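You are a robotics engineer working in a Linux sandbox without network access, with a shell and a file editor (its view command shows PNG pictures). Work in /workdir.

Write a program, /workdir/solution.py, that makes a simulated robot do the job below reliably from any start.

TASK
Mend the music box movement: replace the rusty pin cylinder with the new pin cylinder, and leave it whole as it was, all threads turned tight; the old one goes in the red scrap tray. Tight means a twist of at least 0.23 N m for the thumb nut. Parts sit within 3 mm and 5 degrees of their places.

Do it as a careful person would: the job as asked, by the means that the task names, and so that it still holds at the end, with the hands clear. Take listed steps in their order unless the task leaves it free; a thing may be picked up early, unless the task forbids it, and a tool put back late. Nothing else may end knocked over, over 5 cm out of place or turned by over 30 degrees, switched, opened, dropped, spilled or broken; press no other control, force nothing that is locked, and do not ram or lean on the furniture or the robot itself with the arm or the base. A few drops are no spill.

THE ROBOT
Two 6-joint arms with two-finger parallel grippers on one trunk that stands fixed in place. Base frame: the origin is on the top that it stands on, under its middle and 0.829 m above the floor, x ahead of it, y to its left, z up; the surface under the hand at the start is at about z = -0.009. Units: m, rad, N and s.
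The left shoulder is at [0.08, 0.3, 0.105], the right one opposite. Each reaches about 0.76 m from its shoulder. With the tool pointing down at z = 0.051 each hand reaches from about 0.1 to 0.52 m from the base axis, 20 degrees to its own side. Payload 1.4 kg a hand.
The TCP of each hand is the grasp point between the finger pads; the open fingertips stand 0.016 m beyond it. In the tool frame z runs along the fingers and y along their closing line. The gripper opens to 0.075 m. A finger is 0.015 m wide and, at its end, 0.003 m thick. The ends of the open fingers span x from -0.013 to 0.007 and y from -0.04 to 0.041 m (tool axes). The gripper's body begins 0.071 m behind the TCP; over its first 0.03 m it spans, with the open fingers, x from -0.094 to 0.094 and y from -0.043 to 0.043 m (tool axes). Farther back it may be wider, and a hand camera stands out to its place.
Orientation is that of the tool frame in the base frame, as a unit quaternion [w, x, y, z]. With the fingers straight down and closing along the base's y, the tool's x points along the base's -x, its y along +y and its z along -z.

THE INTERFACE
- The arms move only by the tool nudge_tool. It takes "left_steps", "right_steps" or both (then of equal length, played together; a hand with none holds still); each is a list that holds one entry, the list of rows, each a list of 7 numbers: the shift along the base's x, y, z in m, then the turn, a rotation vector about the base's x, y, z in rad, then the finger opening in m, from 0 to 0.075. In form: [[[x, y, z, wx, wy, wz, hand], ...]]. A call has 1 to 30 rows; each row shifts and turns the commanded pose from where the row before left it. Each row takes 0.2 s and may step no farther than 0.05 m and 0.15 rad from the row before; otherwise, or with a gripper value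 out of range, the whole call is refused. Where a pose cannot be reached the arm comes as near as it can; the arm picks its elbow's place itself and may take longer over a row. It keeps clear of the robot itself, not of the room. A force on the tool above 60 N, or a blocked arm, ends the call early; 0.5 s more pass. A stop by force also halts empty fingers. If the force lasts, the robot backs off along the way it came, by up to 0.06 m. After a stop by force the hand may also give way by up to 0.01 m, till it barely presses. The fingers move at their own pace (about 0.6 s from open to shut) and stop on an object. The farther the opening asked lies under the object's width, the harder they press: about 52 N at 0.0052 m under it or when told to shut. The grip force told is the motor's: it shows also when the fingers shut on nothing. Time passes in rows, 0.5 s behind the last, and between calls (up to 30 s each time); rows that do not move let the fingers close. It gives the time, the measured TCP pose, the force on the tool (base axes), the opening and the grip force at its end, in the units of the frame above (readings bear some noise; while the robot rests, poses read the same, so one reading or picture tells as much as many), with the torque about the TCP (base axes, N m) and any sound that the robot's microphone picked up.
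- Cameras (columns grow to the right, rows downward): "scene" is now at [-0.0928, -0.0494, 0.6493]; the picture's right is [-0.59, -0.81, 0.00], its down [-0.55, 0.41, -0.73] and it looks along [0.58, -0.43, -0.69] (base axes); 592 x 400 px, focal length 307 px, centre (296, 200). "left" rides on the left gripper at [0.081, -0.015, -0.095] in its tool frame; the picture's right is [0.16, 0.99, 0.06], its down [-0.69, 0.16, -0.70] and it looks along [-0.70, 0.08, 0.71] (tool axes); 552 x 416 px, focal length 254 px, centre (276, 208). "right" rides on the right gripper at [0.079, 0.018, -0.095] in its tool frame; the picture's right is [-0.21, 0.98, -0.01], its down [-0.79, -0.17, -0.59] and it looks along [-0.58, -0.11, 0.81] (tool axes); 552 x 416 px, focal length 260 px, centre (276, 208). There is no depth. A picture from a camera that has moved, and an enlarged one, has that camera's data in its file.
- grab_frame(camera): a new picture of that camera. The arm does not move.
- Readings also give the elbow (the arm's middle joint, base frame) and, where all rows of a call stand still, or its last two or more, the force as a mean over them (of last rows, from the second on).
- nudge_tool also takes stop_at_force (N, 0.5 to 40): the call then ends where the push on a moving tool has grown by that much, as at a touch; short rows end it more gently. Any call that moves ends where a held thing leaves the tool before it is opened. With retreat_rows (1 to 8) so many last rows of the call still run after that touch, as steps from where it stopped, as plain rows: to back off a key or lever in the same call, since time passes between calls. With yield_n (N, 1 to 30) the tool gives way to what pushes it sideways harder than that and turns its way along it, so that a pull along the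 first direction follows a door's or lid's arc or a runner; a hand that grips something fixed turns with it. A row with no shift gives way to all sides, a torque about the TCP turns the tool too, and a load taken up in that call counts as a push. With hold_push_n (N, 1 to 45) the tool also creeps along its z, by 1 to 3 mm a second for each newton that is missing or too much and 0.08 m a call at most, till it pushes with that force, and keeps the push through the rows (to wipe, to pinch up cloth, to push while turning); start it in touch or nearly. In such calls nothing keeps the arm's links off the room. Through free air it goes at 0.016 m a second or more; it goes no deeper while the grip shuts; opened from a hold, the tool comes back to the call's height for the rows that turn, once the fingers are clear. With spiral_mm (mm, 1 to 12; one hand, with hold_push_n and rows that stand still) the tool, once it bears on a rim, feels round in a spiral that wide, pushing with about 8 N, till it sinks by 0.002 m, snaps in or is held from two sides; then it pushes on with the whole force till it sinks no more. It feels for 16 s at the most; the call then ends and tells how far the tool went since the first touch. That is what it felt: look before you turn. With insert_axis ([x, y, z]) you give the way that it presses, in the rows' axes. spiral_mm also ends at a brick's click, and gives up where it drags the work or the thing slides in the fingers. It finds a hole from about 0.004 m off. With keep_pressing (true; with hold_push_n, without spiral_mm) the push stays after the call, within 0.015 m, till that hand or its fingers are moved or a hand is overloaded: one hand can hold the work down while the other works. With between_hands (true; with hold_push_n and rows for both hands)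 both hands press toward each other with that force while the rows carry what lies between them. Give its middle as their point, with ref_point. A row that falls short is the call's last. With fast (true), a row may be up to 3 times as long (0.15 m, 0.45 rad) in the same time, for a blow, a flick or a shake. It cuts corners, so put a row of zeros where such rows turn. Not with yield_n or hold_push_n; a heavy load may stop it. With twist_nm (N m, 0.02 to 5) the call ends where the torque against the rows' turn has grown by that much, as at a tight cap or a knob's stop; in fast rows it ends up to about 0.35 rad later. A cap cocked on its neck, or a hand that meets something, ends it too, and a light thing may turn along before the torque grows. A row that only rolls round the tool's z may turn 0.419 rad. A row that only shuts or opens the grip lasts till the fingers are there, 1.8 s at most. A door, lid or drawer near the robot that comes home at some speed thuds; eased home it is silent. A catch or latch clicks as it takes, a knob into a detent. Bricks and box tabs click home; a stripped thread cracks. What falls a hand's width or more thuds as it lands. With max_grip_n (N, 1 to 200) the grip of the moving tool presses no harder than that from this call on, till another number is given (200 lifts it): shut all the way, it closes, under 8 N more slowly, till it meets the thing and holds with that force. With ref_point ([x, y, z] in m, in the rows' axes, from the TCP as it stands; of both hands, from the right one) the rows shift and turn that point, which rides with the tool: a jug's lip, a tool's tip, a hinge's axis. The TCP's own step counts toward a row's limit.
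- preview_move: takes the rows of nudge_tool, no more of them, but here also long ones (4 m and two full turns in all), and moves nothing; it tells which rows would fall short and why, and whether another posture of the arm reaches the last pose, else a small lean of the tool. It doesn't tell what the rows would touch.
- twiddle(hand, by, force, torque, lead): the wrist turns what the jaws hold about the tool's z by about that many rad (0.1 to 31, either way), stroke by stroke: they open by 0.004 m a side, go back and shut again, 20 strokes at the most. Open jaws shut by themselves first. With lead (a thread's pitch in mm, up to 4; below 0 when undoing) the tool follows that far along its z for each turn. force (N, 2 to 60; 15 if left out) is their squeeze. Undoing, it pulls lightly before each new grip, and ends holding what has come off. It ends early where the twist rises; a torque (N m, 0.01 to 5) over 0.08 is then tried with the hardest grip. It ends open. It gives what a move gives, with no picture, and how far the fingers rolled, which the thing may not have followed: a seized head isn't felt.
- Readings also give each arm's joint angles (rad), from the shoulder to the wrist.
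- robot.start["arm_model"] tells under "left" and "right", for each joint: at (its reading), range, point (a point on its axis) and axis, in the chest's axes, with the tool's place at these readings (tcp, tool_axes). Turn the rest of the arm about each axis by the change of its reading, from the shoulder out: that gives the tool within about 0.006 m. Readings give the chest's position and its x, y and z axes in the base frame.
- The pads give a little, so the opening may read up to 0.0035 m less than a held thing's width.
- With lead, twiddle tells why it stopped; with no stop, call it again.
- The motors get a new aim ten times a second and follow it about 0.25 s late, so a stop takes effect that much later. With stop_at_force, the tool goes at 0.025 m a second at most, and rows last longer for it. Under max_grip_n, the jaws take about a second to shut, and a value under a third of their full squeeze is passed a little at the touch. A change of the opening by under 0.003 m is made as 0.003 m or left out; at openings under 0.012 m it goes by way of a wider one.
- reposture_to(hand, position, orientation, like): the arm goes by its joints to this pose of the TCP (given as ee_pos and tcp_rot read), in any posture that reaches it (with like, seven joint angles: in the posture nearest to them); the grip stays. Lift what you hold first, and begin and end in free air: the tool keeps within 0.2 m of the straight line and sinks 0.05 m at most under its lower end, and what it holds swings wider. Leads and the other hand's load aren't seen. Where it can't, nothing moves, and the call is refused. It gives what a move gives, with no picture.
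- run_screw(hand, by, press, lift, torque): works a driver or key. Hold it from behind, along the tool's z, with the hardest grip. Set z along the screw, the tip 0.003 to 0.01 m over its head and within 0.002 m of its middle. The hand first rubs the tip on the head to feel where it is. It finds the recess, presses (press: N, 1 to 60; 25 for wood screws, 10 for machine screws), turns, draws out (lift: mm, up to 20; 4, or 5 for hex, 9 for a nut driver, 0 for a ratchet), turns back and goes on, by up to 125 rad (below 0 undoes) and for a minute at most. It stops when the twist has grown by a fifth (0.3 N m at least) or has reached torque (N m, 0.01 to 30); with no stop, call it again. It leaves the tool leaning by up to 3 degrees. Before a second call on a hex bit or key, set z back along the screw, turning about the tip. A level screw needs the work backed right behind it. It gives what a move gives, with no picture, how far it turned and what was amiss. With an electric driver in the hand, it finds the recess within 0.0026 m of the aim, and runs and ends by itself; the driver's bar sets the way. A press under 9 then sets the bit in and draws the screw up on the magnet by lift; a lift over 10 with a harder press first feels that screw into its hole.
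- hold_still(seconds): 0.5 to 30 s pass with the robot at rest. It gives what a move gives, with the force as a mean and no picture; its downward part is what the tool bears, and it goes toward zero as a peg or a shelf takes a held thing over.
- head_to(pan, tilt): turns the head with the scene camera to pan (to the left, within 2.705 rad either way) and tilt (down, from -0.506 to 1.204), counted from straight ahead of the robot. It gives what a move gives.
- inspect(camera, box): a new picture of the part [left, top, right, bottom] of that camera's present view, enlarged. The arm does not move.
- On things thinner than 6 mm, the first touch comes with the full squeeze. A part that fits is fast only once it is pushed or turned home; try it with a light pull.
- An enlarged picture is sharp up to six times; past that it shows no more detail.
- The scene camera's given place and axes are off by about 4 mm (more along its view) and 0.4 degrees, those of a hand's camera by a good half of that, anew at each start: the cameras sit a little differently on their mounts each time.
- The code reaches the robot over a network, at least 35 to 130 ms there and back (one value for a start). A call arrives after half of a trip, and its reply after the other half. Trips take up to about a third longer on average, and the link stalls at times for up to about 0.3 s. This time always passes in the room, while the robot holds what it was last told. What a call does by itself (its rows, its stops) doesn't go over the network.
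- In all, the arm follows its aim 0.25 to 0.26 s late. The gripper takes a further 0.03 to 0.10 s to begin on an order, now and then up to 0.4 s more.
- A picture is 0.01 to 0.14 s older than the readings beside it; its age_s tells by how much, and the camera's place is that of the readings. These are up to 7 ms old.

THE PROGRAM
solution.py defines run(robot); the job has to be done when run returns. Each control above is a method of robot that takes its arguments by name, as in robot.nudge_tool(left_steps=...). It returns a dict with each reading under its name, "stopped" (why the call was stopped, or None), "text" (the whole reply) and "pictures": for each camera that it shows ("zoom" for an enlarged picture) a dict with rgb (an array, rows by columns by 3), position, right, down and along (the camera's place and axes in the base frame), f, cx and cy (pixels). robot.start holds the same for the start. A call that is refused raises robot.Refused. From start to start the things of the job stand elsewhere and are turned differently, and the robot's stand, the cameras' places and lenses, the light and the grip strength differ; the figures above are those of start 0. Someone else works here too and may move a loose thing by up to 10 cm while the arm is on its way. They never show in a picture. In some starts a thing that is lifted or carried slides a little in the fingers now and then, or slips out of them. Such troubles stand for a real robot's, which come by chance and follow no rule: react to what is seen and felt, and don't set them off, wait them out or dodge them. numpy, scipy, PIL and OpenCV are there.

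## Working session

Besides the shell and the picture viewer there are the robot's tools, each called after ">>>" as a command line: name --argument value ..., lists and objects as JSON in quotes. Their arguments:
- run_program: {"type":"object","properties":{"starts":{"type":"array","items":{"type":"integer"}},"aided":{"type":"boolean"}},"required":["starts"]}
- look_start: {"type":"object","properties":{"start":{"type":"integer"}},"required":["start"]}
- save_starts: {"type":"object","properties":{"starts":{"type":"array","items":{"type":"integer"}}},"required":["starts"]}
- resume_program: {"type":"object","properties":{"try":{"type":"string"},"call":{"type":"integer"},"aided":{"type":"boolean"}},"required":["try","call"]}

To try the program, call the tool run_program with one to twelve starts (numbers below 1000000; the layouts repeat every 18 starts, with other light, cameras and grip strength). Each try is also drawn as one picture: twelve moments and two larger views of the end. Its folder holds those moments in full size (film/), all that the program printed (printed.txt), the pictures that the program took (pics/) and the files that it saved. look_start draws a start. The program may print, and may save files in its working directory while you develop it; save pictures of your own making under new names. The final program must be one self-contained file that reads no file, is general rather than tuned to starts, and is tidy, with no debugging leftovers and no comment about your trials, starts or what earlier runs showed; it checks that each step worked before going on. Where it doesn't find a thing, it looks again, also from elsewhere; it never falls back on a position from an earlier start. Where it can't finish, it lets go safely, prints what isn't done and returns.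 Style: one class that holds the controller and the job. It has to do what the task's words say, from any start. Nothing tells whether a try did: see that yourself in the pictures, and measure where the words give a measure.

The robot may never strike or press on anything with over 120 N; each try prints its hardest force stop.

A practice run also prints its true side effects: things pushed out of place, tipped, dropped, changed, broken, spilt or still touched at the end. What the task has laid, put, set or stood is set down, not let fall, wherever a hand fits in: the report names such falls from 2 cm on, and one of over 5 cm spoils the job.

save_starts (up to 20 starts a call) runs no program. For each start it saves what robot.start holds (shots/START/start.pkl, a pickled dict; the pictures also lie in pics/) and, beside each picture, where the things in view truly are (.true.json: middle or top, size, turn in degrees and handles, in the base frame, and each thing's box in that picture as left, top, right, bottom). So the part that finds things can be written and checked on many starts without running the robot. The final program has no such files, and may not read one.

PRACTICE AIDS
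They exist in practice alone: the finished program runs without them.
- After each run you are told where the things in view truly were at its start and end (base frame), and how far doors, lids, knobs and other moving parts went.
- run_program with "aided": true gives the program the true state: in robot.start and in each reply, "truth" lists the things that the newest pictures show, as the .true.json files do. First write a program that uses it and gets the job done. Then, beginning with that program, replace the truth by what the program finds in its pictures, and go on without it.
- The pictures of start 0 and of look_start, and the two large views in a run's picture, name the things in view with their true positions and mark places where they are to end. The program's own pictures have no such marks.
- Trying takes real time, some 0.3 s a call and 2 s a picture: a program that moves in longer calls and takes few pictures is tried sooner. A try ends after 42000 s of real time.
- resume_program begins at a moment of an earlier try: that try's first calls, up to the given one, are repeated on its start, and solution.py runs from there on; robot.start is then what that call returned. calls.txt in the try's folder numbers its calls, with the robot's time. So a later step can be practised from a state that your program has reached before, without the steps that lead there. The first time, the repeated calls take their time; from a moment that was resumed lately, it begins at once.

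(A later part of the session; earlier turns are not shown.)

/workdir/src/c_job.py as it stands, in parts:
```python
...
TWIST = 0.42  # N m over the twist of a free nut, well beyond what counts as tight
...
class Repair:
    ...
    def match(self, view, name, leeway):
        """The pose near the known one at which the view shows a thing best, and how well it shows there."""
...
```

>>> run_program --starts '[3,6,11,13,15,16,17,19]' --aided true

```text
start 3: the program ran to its end; ended at 663 s after 400 calls; force stops 0; side effects: none; picture: runs/024_start3/film.png
truly, at the start (base frame, m): new pin cylinder middle [0.395, -0.289, 0.03], turned -86.0 degrees; bearing keeper middle [0.383, -0.084, 0.065], turned -86.0 degrees; thumb nut middle [0.37, -0.02, 0.067], turned -105.0 degrees; thumb nut middle [0.379, -0.149, 0.067], turned 113.0 degrees; rusty pin cylinder middle [0.374, -0.084, 0.051], turned -86.0 degrees; red scrap tray top [0.298, -0.292, 0.011], turned -86.0 degrees; hair dryer switch middle [0.34, 0.344, 0.046], turned to -0.0 degrees (shut 0.0, open 50.0); roller heater lid middle [0.514, 0.308, 0.1], turned to -0.0 degrees (shut 0.0, open 95.0); roller heater switch middle [0.45, 0.229, 0.027], turned to -0.0 degrees (shut 0.0, open 50.0); hair dryer middle [0.325, 0.31, 0.035], turned -86.0 degrees; hot roller middle [0.343, 0.402, 0.029], turned 94.0 degrees; red scrap tray middle [0.298, -0.292, 0.015], turned -86.0 degrees; roller heater middle [0.515, 0.308, 0.034], turned -86.0 degrees; repair board middle [0.338, -0.17, 0.017], turned -86.0 degrees; curling wand switch middle [0.318, -0.452, 0.043], turned to -0.0 degrees (shut 0.0, open 50.0); curling wand cord middle [0.576, -0.351, 0.048]
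truly, at the end (base frame, m): new pin cylinder middle [0.369, -0.081, 0.051], turned -90.0 degrees; bearing keeper middle [0.378, -0.082, 0.065], turned -90.0 degrees; thumb nut middle [0.369, -0.016, 0.066], turned -152.0 degrees; thumb nut middle [0.369, -0.145, 0.066], turned 87.0 degrees; rusty pin cylinder middle [0.3, -0.297, 0.024], turned -86.0 degrees; red scrap tray top [0.297, -0.293, 0.011], turned -86.0 degrees; hair dryer switch middle [0.34, 0.344, 0.046], turned to -0.0 degrees (shut 0.0, open 50.0); roller heater lid middle [0.514, 0.308, 0.1], turned to -0.0 degrees (shut 0.0, open 95.0); roller heater switch middle [0.45, 0.229, 0.027], turned to -0.0 degrees (shut 0.0, open 50.0); hair dryer middle [0.325, 0.31, 0.035], turned -86.0 degrees; red scrap tray middle [0.297, -0.293, 0.015], turned -86.0 degrees; hot roller middle [0.343, 0.402, 0.029], turned 94.0 degrees; roller heater middle [0.515, 0.308, 0.034], turned -86.0 degrees; repair board middle [0.338, -0.17, 0.017], turned -86.0 degrees; curling wand switch middle [0.318, -0.452, 0.043], turned to -0.0 degrees (shut 0.0, open 50.0); cleaner start button middle [0.411, 0.497, 0.024], slid to -0.0 (shut 0.0, open 0.003)
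truly, parts that move: hair dryer switch turns from 0 (shut) to 50 (open) degrees: -0 at the start, -0 to -0 on the way, -0 at the end; roller heater lid turns from 0 (shut) to 95 (open) degrees: -0 at the start, -0 to -0 on the way, -0 at the end; roller heater switch turns from 0 (shut) to 50 (open) degrees: -0 at the start, -0 to -0 on the way, -0 at the end; curling wand switch turns from 0 (shut) to 50 (open) degrees: -0 at the start, -0 to -0 on the way, -0 at the end; wax heat dial turns from 0 (shut) to 140 (open) degrees: 0 at the start, 0 to 0 on the way, 0 at the end; cleaner start button slides from 0 (shut) to 3 (open) mm: -0 at the start, -0 to -0 on the way, -0 at the end
The new cylinder is in, the keeper is on, both nuts are tight and the rusty cylinder is in the tray.

start 6: the program ran to its end; ended at 468 s after 305 calls; force stops 0; side effects: none; picture: runs/024_start6/film.png
truly, at the start (base frame, m): new pin cylinder middle [0.306, -0.371, 0.024], turned -101.0 degrees; bearing keeper middle [0.357, -0.177, 0.056], turned -97.0 degrees; thumb nut middle [0.356, -0.115, 0.058], turned 25.0 degrees; thumb nut middle [0.341, -0.236, 0.058], turned -151.0 degrees; rusty pin cylinder middle [0.349, -0.176, 0.043], turned -97.0 degrees; red scrap tray top [0.216, -0.351, 0.006], turned -101.0 degrees; hair dryer switch middle [0.417, 0.248, 0.042], turned to -0.0 degrees (shut 0.0, open 50.0); hair dryer middle [0.394, 0.219, 0.03], turned -101.0 degrees; nail lamp button middle [0.504, -0.317, 0.103], slid to -0.0 (shut 0.0, open 0.003); hot roller middle [0.435, 0.302, 0.024], turned 79.0 degrees; nail lamp middle [0.495, -0.259, 0.047], turned -101.0 degrees; music box movement middle [0.344, -0.175, 0.032], turned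 -97.0 degrees; repair board middle [0.283, -0.249, 0.011], turned -101.0 degrees; roller heater switch middle [0.494, 0.108, 0.022], turned to -0.0 degrees (shut 0.0, open 50.0); roller heater lid middle [0.577, 0.168, 0.096], turned to -0.0 degrees (shut 0.0, open 95.0); toothbrush charger middle [0.485, -0.441, 0.011], turned -101.0 degrees
truly, at the end (base frame, m): new pin cylinder middle [0.356, -0.157, 0.043], turned -108.0 degrees; bearing keeper middle [0.365, -0.159, 0.056], turned -109.0 degrees; thumb nut middle [0.315, -0.011, 0.0], turned -76.0 degrees; thumb nut middle [0.275, -0.333, 0.008], turned 111.0 degrees; rusty pin cylinder middle [0.218, -0.35, 0.018], turned 80.0 degrees; red scrap tray top [0.217, -0.35, 0.006], turned -101.0 degrees; hair dryer switch middle [0.417, 0.248, 0.042], turned to -0.0 degrees (shut 0.0, open 50.0); hair dryer middle [0.394, 0.219, 0.03], turned -101.0 degrees; repair board middle [0.284, -0.248, 0.011], turned -101.0 degrees; hot roller middle [0.435, 0.302, 0.024], turned 79.0 degrees; red scrap tray middle [0.217, -0.35, 0.009], turned -101.0 degrees; music box movement middle [0.351, -0.156, 0.032], turned -108.0 degrees; roller heater switch middle [0.494, 0.108, 0.022], turned to -0.0 degrees (shut 0.0, open 50.0); roller heater lid middle [0.577, 0.168, 0.096], turned to -0.0 degrees (shut 0.0, open 95.0); nail lamp button middle [0.504, -0.317, 0.103], slid to -0.0 (shut 0.0, open 0.003); roller heater middle [0.577, 0.168, 0.029], turned -101.0 degrees
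truly, parts that move: hair dryer switch turns from 0 (shut) to 50 (open) degrees: -0 at the start, -0 to -0 on the way, -0 at the end; nail lamp button slides from 0 (shut) to 3 (open) mm: -0 at the start, -0 to -0 on the way, -0 at the end; roller heater switch turns from 0 (shut) to 50 (open) degrees: -0 at the start, -0 to -0 on the way, -0 at the end; roller heater lid turns from 0 (shut) to 95 (open) degrees: -0 at the start, -0 to -0 on the way, -0 at the end; wax heat dial turns from 0 (shut) to 140 (open) degrees: 0 at the start, 0 to 0 on the way, 0 at the end; curling wand switch turns from 0 (shut) to 50 (open) degrees: -0 at the start, -0 to -0 on the way, -0 at the end; sprung minus contact slides from 0 (shut) to 4 (open) mm: -0 at the start, -0 to -0 on the way, -0 at the end; cleaner start button slides from 0 (shut) to 3 (open) mm: -0 at the start, -0 to -0 on the way, -0 at the end
Looking again: the new cylinder is not where it was.
Looking again: the far side nut is not where it was.
Looking again: the far side nut is not where it was.
Stopped because the far side nut is not in sight. Not done: screw on the far side nut, screw on the key side nut, inspect work the movement.

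start 11: the program ran to its end; ended at 838 s after 485 calls; force stops 0; side effects: none; picture: runs/024_start11/film.png
truly, at the start (base frame, m): new pin cylinder middle [0.389, -0.275, 0.014], turned -177.0 degrees; bearing keeper middle [0.381, -0.091, 0.057], turned -95.0 degrees; thumb nut middle [0.378, -0.029, 0.059], turned 129.0 degrees; thumb nut middle [0.366, -0.151, 0.058], turned -95.0 degrees; rusty pin cylinder middle [0.372, -0.09, 0.044], turned -95.0 degrees; red scrap tray top [0.277, -0.292, 0.007], turned -91.0 degrees; hair dryer switch middle [0.368, 0.333, 0.043], turned to -0.0 degrees (shut 0.0, open 50.0); hair dryer middle [0.35, 0.3, 0.031], turned -91.0 degrees; hot roller middle [0.376, 0.39, 0.025], turned 89.0 degrees; roller heater lid middle [0.539, 0.283, 0.097], turned to -0.0 degrees (shut 0.0, open 95.0); roller heater switch middle [0.468, 0.209, 0.023], turned to -0.0 degrees (shut 0.0, open 50.0); red scrap tray middle [0.277, -0.292, 0.011], turned -91.0 degrees; roller heater middle [0.54, 0.283, 0.03], turned -91.0 degrees; nail lamp button middle [0.554, -0.207, 0.104], slid to -0.0 (shut 0.0, open 0.003); repair board middle [0.324, -0.18, 0.012], turned -91.0 degrees; curling wand cord middle [0.547, -0.379, 0.044]
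truly, at the end (base frame, m): new pin cylinder middle [0.376, -0.09, 0.044], turned -94.0 degrees; bearing keeper middle [0.385, -0.091, 0.057], turned -94.0 degrees; thumb nut middle [0.38, -0.03, 0.058], turned 116.0 degrees; thumb nut middle [0.371, -0.152, 0.058], turned -100.0 degrees; rusty pin cylinder middle [0.279, -0.295, 0.019], turned -91.0 degrees; red scrap tray top [0.277, -0.292, 0.007], turned -91.0 degrees; hair dryer switch middle [0.368, 0.333, 0.043], turned to -0.0 degrees (shut 0.0, open 50.0); hair dryer middle [0.35, 0.3, 0.031], turned -91.0 degrees; hot roller middle [0.376, 0.39, 0.025], turned 89.0 degrees; roller heater lid middle [0.539, 0.283, 0.097], turned to -0.0 degrees (shut 0.0, open 95.0); red scrap tray middle [0.277, -0.292, 0.011], turned -91.0 degrees; roller heater switch middle [0.468, 0.209, 0.023], turned to -0.0 degrees (shut 0.0, open 50.0); roller heater middle [0.54, 0.283, 0.03], turned -91.0 degrees; repair board middle [0.324, -0.18, 0.012], turned -91.0 degrees; curling wand switch middle [0.281, -0.459, 0.04], turned to -0.0 degrees (shut 0.0, open 50.0); cleaner start button middle [0.451, 0.479, 0.02], slid to -0.0 (shut 0.0, open 0.003)
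truly, parts that move: hair dryer switch turns from 0 (shut) to 50 (open) degrees: -0 at the start, -0 to -0 on the way, -0 at the end; roller heater lid turns from 0 (shut) to 95 (open) degrees: -0 at the start, -0 to -0 on the way, -0 at the end; roller heater switch turns from 0 (shut) to 50 (open) degrees: -0 at the start, -0 to -0 on the way, -0 at the end; nail lamp button slides from 0 (shut) to 3 (open) mm: -0 at the start, -0 to -0 on the way, -0 at the end; wax heat dial turns from 0 (shut) to 140 (open) degrees: 0 at the start, 0 to 0 on the way, 0 at the end; cleaner start button slides from 0 (shut) to 3 (open) mm: -0 at the start, -0 to -0 on the way, -0 at the end; curling wand switch turns from 0 (shut) to 50 (open) degrees: -0 at the start, -0 to -0 on the way, -0 at the end
Looking again: the new cylinder is not where it was.
The new cylinder is in, the keeper is on, both nuts are tight and the rusty cylinder is in the tray.

start 13: the program ran to its end; ended at 640 s after 384 calls; force stops 0; side effects: none; picture: runs/024_start13/film.png
truly, at the start (base frame, m): new pin cylinder middle [0.299, -0.428, 0.024], turned -97.0 degrees; bearing keeper middle [0.326, -0.235, 0.056], turned -97.0 degrees; thumb nut middle [0.325, -0.173, 0.057], turned -97.0 degrees; thumb nut middle [0.31, -0.294, 0.058], turned 51.0 degrees; rusty pin cylinder middle [0.317, -0.234, 0.043], turned -97.0 degrees; hair dryer switch middle [0.371, 0.197, 0.042], turned to -0.0 degrees (shut 0.0, open 50.0); hot roller middle [0.386, 0.253, 0.024], turned 83.0 degrees; nail lamp button middle [0.493, -0.361, 0.103], slid to -0.0 (shut 0.0, open 0.003); hair dryer middle [0.35, 0.167, 0.03], turned -97.0 degrees; nail lamp middle [0.48, -0.304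, 0.047], turned -97.0 degrees; music box movement middle [0.312, -0.233, 0.032], turned -97.0 degrees; cleaner start button middle [0.471, 0.332, 0.019], slid to -0.0 (shut 0.0, open 0.003); roller heater lid middle [0.535, 0.127, 0.096], turned to -0.0 degrees (shut 0.0, open 95.0); repair board middle [0.268, -0.307, 0.011], turned -97.0 degrees; roller heater switch middle [0.457, 0.062, 0.022], turned to -0.0 degrees (shut 0.0, open 50.0); roller heater middle [0.536, 0.127, 0.029], turned -97.0 degrees
truly, at the end (base frame, m): new pin cylinder middle [0.292, -0.253, 0.043], turned -115.0 degrees; bearing keeper middle [0.3, -0.258, 0.056], turned -115.0 degrees; thumb nut middle [0.317, -0.199, 0.057], turned -134.0 degrees; thumb nut middle [0.265, -0.309, 0.063], turned 128.0 degrees; rusty pin cylinder middle [0.214, -0.414, 0.017], turned -97.0 degrees; red scrap tray top [0.207, -0.413, 0.005], turned -97.0 degrees; hair dryer switch middle [0.371, 0.197, 0.042], turned to -0.0 degrees (shut 0.0, open 50.0); hot roller middle [0.386, 0.253, 0.024], turned 83.0 degrees; hair dryer middle [0.35, 0.167, 0.03], turned -97.0 degrees; music box movement middle [0.287, -0.252, 0.032], turned -115.0 degrees; repair board middle [0.268, -0.307, 0.011], turned -97.0 degrees; cleaner start button middle [0.471, 0.332, 0.019], slid to -0.0 (shut 0.0, open 0.003); roller heater lid middle [0.535, 0.127, 0.096], turned to -0.0 degrees (shut 0.0, open 95.0); red scrap tray middle [0.207, -0.413, 0.009], turned -97.0 degrees; roller heater switch middle [0.457, 0.062, 0.022], turned to -0.0 degrees (shut 0.0, open 50.0); roller heater middle [0.536, 0.127, 0.029], turned -97.0 degrees
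truly, parts that move: hair dryer switch turns from 0 (shut) to 50 (open) degrees: -0 at the start, -0 to -0 on the way, -0 at the end; nail lamp button slides from 0 (shut) to 3 (open) mm: -0 at the start, -0 to -0 on the way, -0 at the end; cleaner start button slides from 0 (shut) to 3 (open) mm: -0 at the start, -0 to -0 on the way, -0 at the end; roller heater lid turns from 0 (shut) to 95 (open) degrees: -0 at the start, -0 to -0 on the way, -0 at the end; roller heater switch turns from 0 (shut) to 50 (open) degrees: -0 at the start, -0 to -0 on the way, -0 at the end; wax heat dial turns from 0 (shut) to 140 (open) degrees: 0 at the start, 0 to 0 on the way, 0 at the end; ultrasonic cleaner lid turns from 0 (shut) to 100 (open) degrees: -0 at the start, -0 to -0 on the way, -0 at the end; curling wand switch turns from 0 (shut) to 50 (open) degrees: -0 at the start, -0 to -0 on the way, -0 at the end
Looking again: the key side nut is not where it was.
Stopped because the key side nut is not in sight. Not done: screw on the key side nut, inspect work the movement.

start 15: the program ran to its end; ended at 705 s after 425 calls; force stops 0; side effects: none; picture: runs/024_start15/film.png
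truly, at the start (base frame, m): new pin cylinder middle [0.41, -0.32, 0.031], turned -79.0 degrees; bearing keeper middle [0.365, -0.144, 0.065], turned -76.0 degrees; thumb nut middle [0.341, -0.084, 0.068], turned 107.0 degrees; thumb nut middle [0.371, -0.209, 0.066], turned -76.0 degrees; rusty pin cylinder middle [0.356, -0.146, 0.051], turned -76.0 degrees; red scrap tray top [0.314, -0.336, 0.012], turned -79.0 degrees; roller heater lid middle [0.451, 0.287, 0.101], turned to -0.0 degrees (shut 0.0, open 95.0); roller heater middle [0.452, 0.288, 0.035], turned -79.0 degrees; roller heater switch middle [0.398, 0.2, 0.028], turned to -0.0 degrees (shut 0.0, open 50.0); red scrap tray middle [0.314, -0.336, 0.016], turned -79.0 degrees; repair board middle [0.338, -0.21, 0.017], turned -79.0 degrees; hair dryer cord middle [0.47, 0.44, 0.055]; music box movement middle [0.351, -0.147, 0.04], turned -76.0 degrees; hair dryer middle [0.263, 0.265, 0.036], turned -79.0 degrees; nail lamp button middle [0.569, -0.189, 0.109], slid to -0.0 (shut 0.0, open 0.003); cleaner start button middle [0.324, 0.461, 0.025], slid to -0.0 (shut 0.0, open 0.003)
truly, at the end (base frame, m): new pin cylinder middle [0.36, -0.146, 0.051], turned -75.0 degrees; bearing keeper middle [0.37, -0.144, 0.065], turned -75.0 degrees; thumb nut middle [0.344, -0.084, 0.066], turned 42.0 degrees; thumb nut middle [0.377, -0.209, 0.066], turned -63.0 degrees; rusty pin cylinder middle [0.312, -0.328, 0.024], turned -79.0 degrees; red scrap tray top [0.314, -0.337, 0.012], turned -79.0 degrees; roller heater lid middle [0.451, 0.287, 0.101], turned to -0.0 degrees (shut 0.0, open 95.0); roller heater middle [0.452, 0.288, 0.035], turned -79.0 degrees; red scrap tray middle [0.314, -0.337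, 0.016], turned -79.0 degrees; roller heater switch middle [0.398, 0.2, 0.028], turned to -0.0 degrees (shut 0.0, open 50.0); hair dryer switch middle [0.273, 0.3, 0.047], turned to -0.0 degrees (shut 0.0, open 50.0); repair board middle [0.338, -0.21, 0.017], turned -79.0 degrees; hot roller middle [0.269, 0.358, 0.03], turned 101.0 degrees; hair dryer cord middle [0.47, 0.44, 0.055]; hair dryer middle [0.263, 0.265, 0.036], turned -79.0 degrees; music box movement middle [0.355, -0.148, 0.04], turned -75.0 degrees
truly, parts that move: roller heater lid turns from 0 (shut) to 95 (open) degrees: -0 at the start, -0 to -0 on the way, -0 at the end; roller heater switch turns from 0 (shut) to 50 (open) degrees: -0 at the start, -0 to -0 on the way, -0 at the end; nail lamp button slides from 0 (shut) to 3 (open) mm: -0 at the start, -0 to -0 on the way, -0 at the end; cleaner start button slides from 0 (shut) to 3 (open) mm: -0 at the start, -0 to -0 on the way, -0 at the end; hair dryer switch turns from 0 (shut) to 50 (open) degrees: -0 at the start, -0 to -0 on the way, -0 at the end; wax heat dial turns from 0 (shut) to 140 (open) degrees: 0 at the start, 0 to 0 on the way, 0 at the end; curling wand switch turns from 0 (shut) to 50 (open) degrees: -0 at the start, -0 to -0 on the way, -0 at the end
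Looking again: the far side nut is not where it was.
The new cylinder is in, the keeper is on, both nuts are tight and the rusty cylinder is in the tray.

start 16: the program ran to its end; ended at 453 s after 295 calls; force stops 0; side effects: none; picture: runs/024_start16/film.png
truly, at the start (base frame, m): new pin cylinder middle [0.42, -0.215, 0.025], turned -79.0 degrees; bearing keeper middle [0.387, -0.003, 0.058], turned -86.0 degrees; thumb nut middle [0.373, 0.057, 0.06], turned -60.0 degrees; thumb nut middle [0.383, -0.065, 0.059], turned 19.0 degrees; rusty pin cylinder middle [0.378, -0.004, 0.045], turned -86.0 degrees; red scrap tray top [0.328, -0.23, 0.007], turned -79.0 degrees; roller heater switch middle [0.415, 0.3, 0.023], turned to -0.0 degrees (shut 0.0, open 50.0); roller heater lid middle [0.469, 0.387, 0.097], turned to -0.0 degrees (shut 0.0, open 95.0); curling wand switch middle [0.366, -0.392, 0.04], turned to -0.0 degrees (shut 0.0, open 50.0); red scrap tray middle [0.328, -0.23, 0.01], turned -79.0 degrees; roller heater middle [0.47, 0.387, 0.03], turned -79.0 degrees; wax heat dial middle [0.417, 0.147, 0.035], turned to 0.0 degrees (shut 0.0, open 140.0); wax warmer middle [0.503, 0.164, 0.033], turned -79.0 degrees; hair dryer middle [0.281, 0.366, 0.031], turned -79.0 degrees; rechargeable cell middle [0.497, -0.4, 0.004], turned -75.0 degrees; curling wand middle [0.39, -0.489, 0.014], turned -79.0 degrees
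truly, at the end (base frame, m): new pin cylinder middle [0.304, -0.231, 0.019], turned -77.0 degrees; bearing keeper middle [0.287, -0.01, 0.012], turned -84.0 degrees; thumb nut middle [0.259, -0.017, 0.009], turned 168.0 degrees; thumb nut middle [0.308, -0.11, 0.009], turned 119.0 degrees; rusty pin cylinder middle [0.347, -0.23, 0.018], turned -74.0 degrees; red scrap tray top [0.328, -0.231, 0.007], turned -79.0 degrees; hair dryer middle [0.281, 0.366, 0.031], turned -79.0 degrees; roller heater switch middle [0.415, 0.3, 0.023], turned to -0.0 degrees (shut 0.0, open 50.0); curling wand switch middle [0.366, -0.392, 0.04], turned to -0.0 degrees (shut 0.0, open 50.0); red scrap tray middle [0.328, -0.231, 0.01], turned -79.0 degrees; roller heater lid middle [0.469, 0.387, 0.097], turned to -0.0 degrees (shut 0.0, open 95.0); hot roller middle [0.288, 0.459, 0.025], turned 101.0 degrees; wax heat dial middle [0.417, 0.147, 0.035], turned to 0.0 degrees (shut 0.0, open 140.0); roller heater middle [0.47, 0.387, 0.03], turned -79.0 degrees; curling wand middle [0.39, -0.489, 0.014], turned -79.0 degrees; repair board middle [0.352, -0.11, 0.012], turned -79.0 degrees
truly, parts that move: roller heater switch turns from 0 (shut) to 50 (open) degrees: -0 at the start, -0 to -0 on the way, -0 at the end; roller heater lid turns from 0 (shut) to 95 (open) degrees: -0 at the start, -0 to -0 on the way, -0 at the end; curling wand switch turns from 0 (shut) to 50 (open) degrees: -0 at the start, -0 to -0 on the way, -0 at the end; wax heat dial turns from 0 (shut) to 140 (open) degrees: 0 at the start, 0 to 0 on the way, 0 at the end; nail lamp button slides from 0 (shut) to 3 (open) mm: -0 at the start, -0 to -0 on the way, -0 at the end; sprung minus contact slides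 from 0 (shut) to 4 (open) mm: -0 at the start, -0 to -0 on the way, -0 at the end
Looking again: the rusty cylinder is not in the tray.
Looking again: the rusty cylinder is not where it was.
Stopped because no hand can take the rusty cylinder. Not done: scrap the rusty cylinder, put in the new cylinder, put in the keeper, screw on the far side nut, screw on the key side nut, inspect work the movement.

start 17: the program ran to its end; ended at 715 s after 423 calls; force stops 0; side effects: none; picture: runs/024_start17/film.png
truly, at the start (base frame, m): new pin cylinder middle [0.39, -0.334, 0.024], turned -83.0 degrees; bearing keeper middle [0.364, -0.156, 0.059], turned -96.0 degrees; thumb nut middle [0.362, -0.091, 0.06], turned -97.0 degrees; thumb nut middle [0.348, -0.218, 0.059], turned -96.0 degrees; rusty pin cylinder middle [0.355, -0.155, 0.045], turned -96.0 degrees; red scrap tray top [0.294, -0.343, 0.005], turned -83.0 degrees; roller heater lid middle [0.481, 0.267, 0.095], turned to -0.0 degrees (shut 0.0, open 95.0); hair dryer switch middle [0.304, 0.294, 0.041], turned to -0.0 degrees (shut 0.0, open 50.0); roller heater middle [0.481, 0.267, 0.029], turned -83.0 degrees; hot roller middle [0.305, 0.351, 0.024], turned 97.0 degrees; roller heater switch middle [0.42, 0.184, 0.022], turned to -0.0 degrees (shut 0.0, open 50.0); repair board middle [0.328, -0.22, 0.011], turned -83.0 degrees; red scrap tray middle [0.294, -0.343, 0.009], turned -83.0 degrees; hair dryer middle [0.291, 0.259, 0.029], turned -83.0 degrees; hair dryer cord middle [0.511, 0.418, 0.049]; music box movement middle [0.35, -0.154, 0.033], turned -96.0 degrees
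truly, at the end (base frame, m): new pin cylinder middle [0.355, -0.155, 0.045], turned -96.0 degrees; bearing keeper middle [0.365, -0.157, 0.059], turned -97.0 degrees; thumb nut middle [0.362, -0.092, 0.06], turned 167.0 degrees; thumb nut middle [0.348, -0.218, 0.06], turned -169.0 degrees; rusty pin cylinder middle [0.297, -0.345, 0.018], turned -84.0 degrees; red scrap tray top [0.294, -0.343, 0.005], turned -83.0 degrees; roller heater lid middle [0.481, 0.267, 0.095], turned to -0.0 degrees (shut 0.0, open 95.0); hair dryer switch middle [0.304, 0.294, 0.041], turned to -0.0 degrees (shut 0.0, open 50.0); roller heater middle [0.481, 0.267, 0.029], turned -83.0 degrees; hot roller middle [0.305, 0.351, 0.024], turned 97.0 degrees; roller heater switch middle [0.42, 0.184, 0.022], turned to -0.0 degrees (shut 0.0, open 50.0); red scrap tray middle [0.294, -0.343, 0.009], turned -83.0 degrees; repair board middle [0.328, -0.22, 0.011], turned -83.0 degrees; hair dryer middle [0.291, 0.259, 0.029], turned -83.0 degrees; hair dryer cord middle [0.511, 0.418, 0.049]; cleaner start button middle [0.368, 0.45, 0.019], slid to -0.0 (shut 0.0, open 0.003)
truly, parts that move: roller heater lid turns from 0 (shut) to 95 (open) degrees: -0 at the start, -0 to -0 on the way, -0 at the end; hair dryer switch turns from 0 (shut) to 50 (open) degrees: -0 at the start, -0 to -0 on the way, -0 at the end; roller heater switch turns from 0 (shut) to 50 (open) degrees: -0 at the start, -0 to -0 on the way, -0 at the end; cleaner start button slides from 0 (shut) to 3 (open) mm: -0 at the start, -0 to -0 on the way, -0 at the end; wax heat dial turns from 0 (shut) to 140 (open) degrees: 0 at the start, 0 to 0 on the way, 0 at the end; curling wand switch turns from 0 (shut) to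 50 (open) degrees: -0 at the start, -0 to -0 on the way, -0 at the end
The new cylinder is in, the keeper is on, both nuts are tight and the rusty cylinder is in the tray.

start 19: the program ran to its end; ended at 631 s after 410 calls; force stops 0; side effects: none; picture: runs/024_start19/film.png
truly, at the start (base frame, m): new pin cylinder middle [0.288, -0.454, 0.024], turned -99.0 degrees; bearing keeper middle [0.312, -0.234, 0.058], turned -112.0 degrees; thumb nut middle [0.327, -0.171, 0.059], turned -112.0 degrees; thumb nut middle [0.279, -0.29, 0.06], turned -162.0 degrees; rusty pin cylinder middle [0.303, -0.231, 0.044], turned -112.0 degrees; hot roller middle [0.391, 0.23, 0.023], turned 81.0 degrees; nail lamp middle [0.47, -0.329, 0.046], turned -99.0 degrees; cleaner start button middle [0.478, 0.308, 0.018], slid to -0.0 (shut 0.0, open 0.003); hair dryer switch middle [0.375, 0.175, 0.041], turned to -0.0 degrees (shut 0.0, open 50.0); music box movement middle [0.298, -0.229, 0.033], turned -112.0 degrees; ultrasonic cleaner lid middle [0.556, 0.346, 0.092], turned to -0.0 degrees (shut 0.0, open 100.0); hair dryer middle [0.353, 0.145, 0.029], turned -99.0 degrees; repair board middle [0.258, -0.326, 0.011], turned -99.0 degrees; ultrasonic cleaner middle [0.552, 0.347, 0.041], turned -99.0 degrees; wax heat dial middle [0.406, -0.106, 0.033], turned to 0.0 degrees (shut 0.0, open 140.0); nail lamp cord middle [0.6, -0.27, 0.074]
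truly, at the end (base frame, m): new pin cylinder middle [0.306, -0.229, 0.044], turned -112.0 degrees; bearing keeper middle [0.314, -0.234, 0.058], turned -111.0 degrees; thumb nut middle [0.329, -0.17, 0.059], turned 156.0 degrees; thumb nut middle [0.283, -0.289, 0.059], turned 38.0 degrees; hot roller middle [0.391, 0.23, 0.023], turned 81.0 degrees; cleaner start button middle [0.478, 0.308, 0.018], slid to -0.0 (shut 0.0, open 0.003); music box movement middle [0.301, -0.228, 0.033], turned -111.0 degrees; hair dryer switch middle [0.375, 0.175, 0.041], turned to -0.0 degrees (shut 0.0, open 50.0); repair board middle [0.259, -0.326, 0.011], turned -99.0 degrees; ultrasonic cleaner lid middle [0.556, 0.346, 0.092], turned to -0.0 degrees (shut 0.0, open 100.0); hair dryer middle [0.353, 0.145, 0.029], turned -99.0 degrees; ultrasonic cleaner middle [0.552, 0.347, 0.041], turned -99.0 degrees; nail lamp middle [0.47, -0.329, 0.046], turned -99.0 degrees; music box leaflet middle [0.389, 0.515, 0.126], turned -99.0 degrees; wax heat dial middle [0.406, -0.106, 0.033], turned to 0.0 degrees (shut 0.0, open 140.0); hair dryer cord middle [0.607, 0.238, 0.049]
truly, parts that move: cleaner start button slides from 0 (shut) to 3 (open) mm: -0 at the start, -0 to -0 on the way, -0 at the end; hair dryer switch turns from 0 (shut) to 50 (open) degrees: -0 at the start, -0 to -0 on the way, -0 at the end; ultrasonic cleaner lid turns from 0 (shut) to 100 (open) degrees: -0 at the start, -0 to -0 on the way, -0 at the end; wax heat dial turns from 0 (shut) to 140 (open) degrees: 0 at the start, 0 to 0 on the way, 0 at the end; curling wand switch turns from 0 (shut) to 50 (open) degrees: -0 at the start, -0 to -0 on the way, -0 at the end
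Looking again: the key side nut slipped out of the fingers.
The new cylinder is in, the keeper is on, both nuts are tight and the rusty cylinder is in the tray.
```

```bash
cd /workdir; cat > lgs <<'EOF'
#!/bin/bash
# short log: lgs run from to (call numbers)
/workdir/lg $1 | awk -v a=$2 -v b=$3 'match($0,/^ ?#[0-9]+/){n=substr($0,RSTART,RLENGTH); gsub(/[ #]/,"",n); n+=0} n>=a && n<=b' | grep -vE "File|~~|raise|self\.|^$|TROUB|return|^settle|^merits" | sed 's/ -> t[0-9]*/ ->/; s/max_g=/g/; s/stopped in row//; s/(right hand): //; s/the torque grew by the amount asked/TWIST/; s/twist=0.15/tw/; s/ \[0 0 0\] S/ S/' | cut -c1-${4:-170}
EOF
chmod +x lgs; grep -h LOOSEN runs/024*/log.txt; for s in 6 13 16 15 19; do echo "--- $s"; ./lg 024_start$s | awk 'match($0,/^ ?#[0-9]+/){n=substr($0,RSTART,RLENGTH)} /^[A-Za-z]*Error/{print n, $0} /^=====/{printf "%s:%s ", $2, $NF}'; echo; done; ./lg 024_start6 | grep -E "^TRUE" | grep -o "beari[^;]*" | tr '\n' ' '; echo;  ./lg 024_start13 | grep -E "^TRUE" | grep -oE "(beari|new p)[^;]*" | tr '\n' ' '
```

```text
LOOSEN [-0.12, -0.31, -0.26, -0.31, -0.3, -0.3, -0.26, -0.29, -0.27, -0.28, -0.34, -0.46]
LOOSEN [-0.09, -0.23, -0.37, -0.5, -0.42, -0.38, -0.37, -0.32, -0.36, -0.34, -0.38, -0.3]
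LOOSEN [-0.04, -0.17, -0.38, -0.34, -0.4, -0.29, -0.32, -0.26, -0.34, -0.32, -0.31, -0.36]
LOOSEN [-0.1, -0.16, -0.1, -0.18, -0.2, -0.23, -0.27, -0.36, -0.35, -0.4, -0.46, -0.41]
LOOSEN [-0.09, -0.24, -0.33, -0.39, -0.37, -0.39, -0.37, -0.4, -0.33, -0.31, -0.32, -0.28]
--- 6
0:12 1:74 2:138 3:157 4:179 #181 LookupError: the new cylinder is not where it was
5:213 6:251 #253 LookupError: the far side nut is not where it was
#282 LookupError: the far side nut is not where it was
#303 LookupError: the far side nut is not where it was
#303 RuntimeError: the far side nut is not in sight

--- 13
0:12 1:85 2:172 3:190 4:211 5:237 6:262 7:340 #365 LookupError: the key side nut is not where it was
#382 LookupError: the key side nut is not where it was
#382 RuntimeError: the key side nut is not in sight

--- 16
0:12 1:93 2:207 3:229 #266 LookupError: the rusty cylinder is not in the tray
#290 LookupError: the rusty cylinder is not where it was
#293 RuntimeError: no hand can take the rusty cylinder

--- 15
0:12 1:123 2:178 3:196 4:215 5:244 6:270 #275 LookupError: the far side nut is not where it was
7:339 8:402 
--- 19
0:12 1:87 2:142 3:159 4:179 5:204 6:235 7:296  #305 LookupError: the key side nut slipped out of the fingers
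8:386 
beari [357 -177 56] y-97 t0 beari [359 -178 56] y-96 t0 beari [350 -171 56] y-102 t0 beari [252 -153 11] y-102 t0 beari [252 -153 11] y-102 t0 beari [252 -153 11] y-102 t0 beari [350 -171 56] y-101 t0 beari [365 -159 56] y-109 t0 
new p [299 -428 24] y-97 t0 beari [326 -235 56] y-97 t0 new p [299 -427 24] y-97 t0 beari [333 -238 56] y-92 t0 new p [299 -427 24] y-97 t0 beari [330 -233 56] y-98 t0 new p [299 -427 24] y-97 t0 beari [219 -248 11] y-97 t0 new p [299 -427 24] y-97 t0 beari [219 -248 11] y-97 t0 new p [322 -231 43] y-97 t0 beari [219 -248 11] y-97 t0 new p [322 -231 43] y-97 t0 beari [331 -233 56] y-98 t0 new p [321 -232 43] y-98 t0 beari [330 -233 56] y-98 t0 new p [292 -253 43] y-115 t0 beari [300 -258 56] y-115 t0 
```

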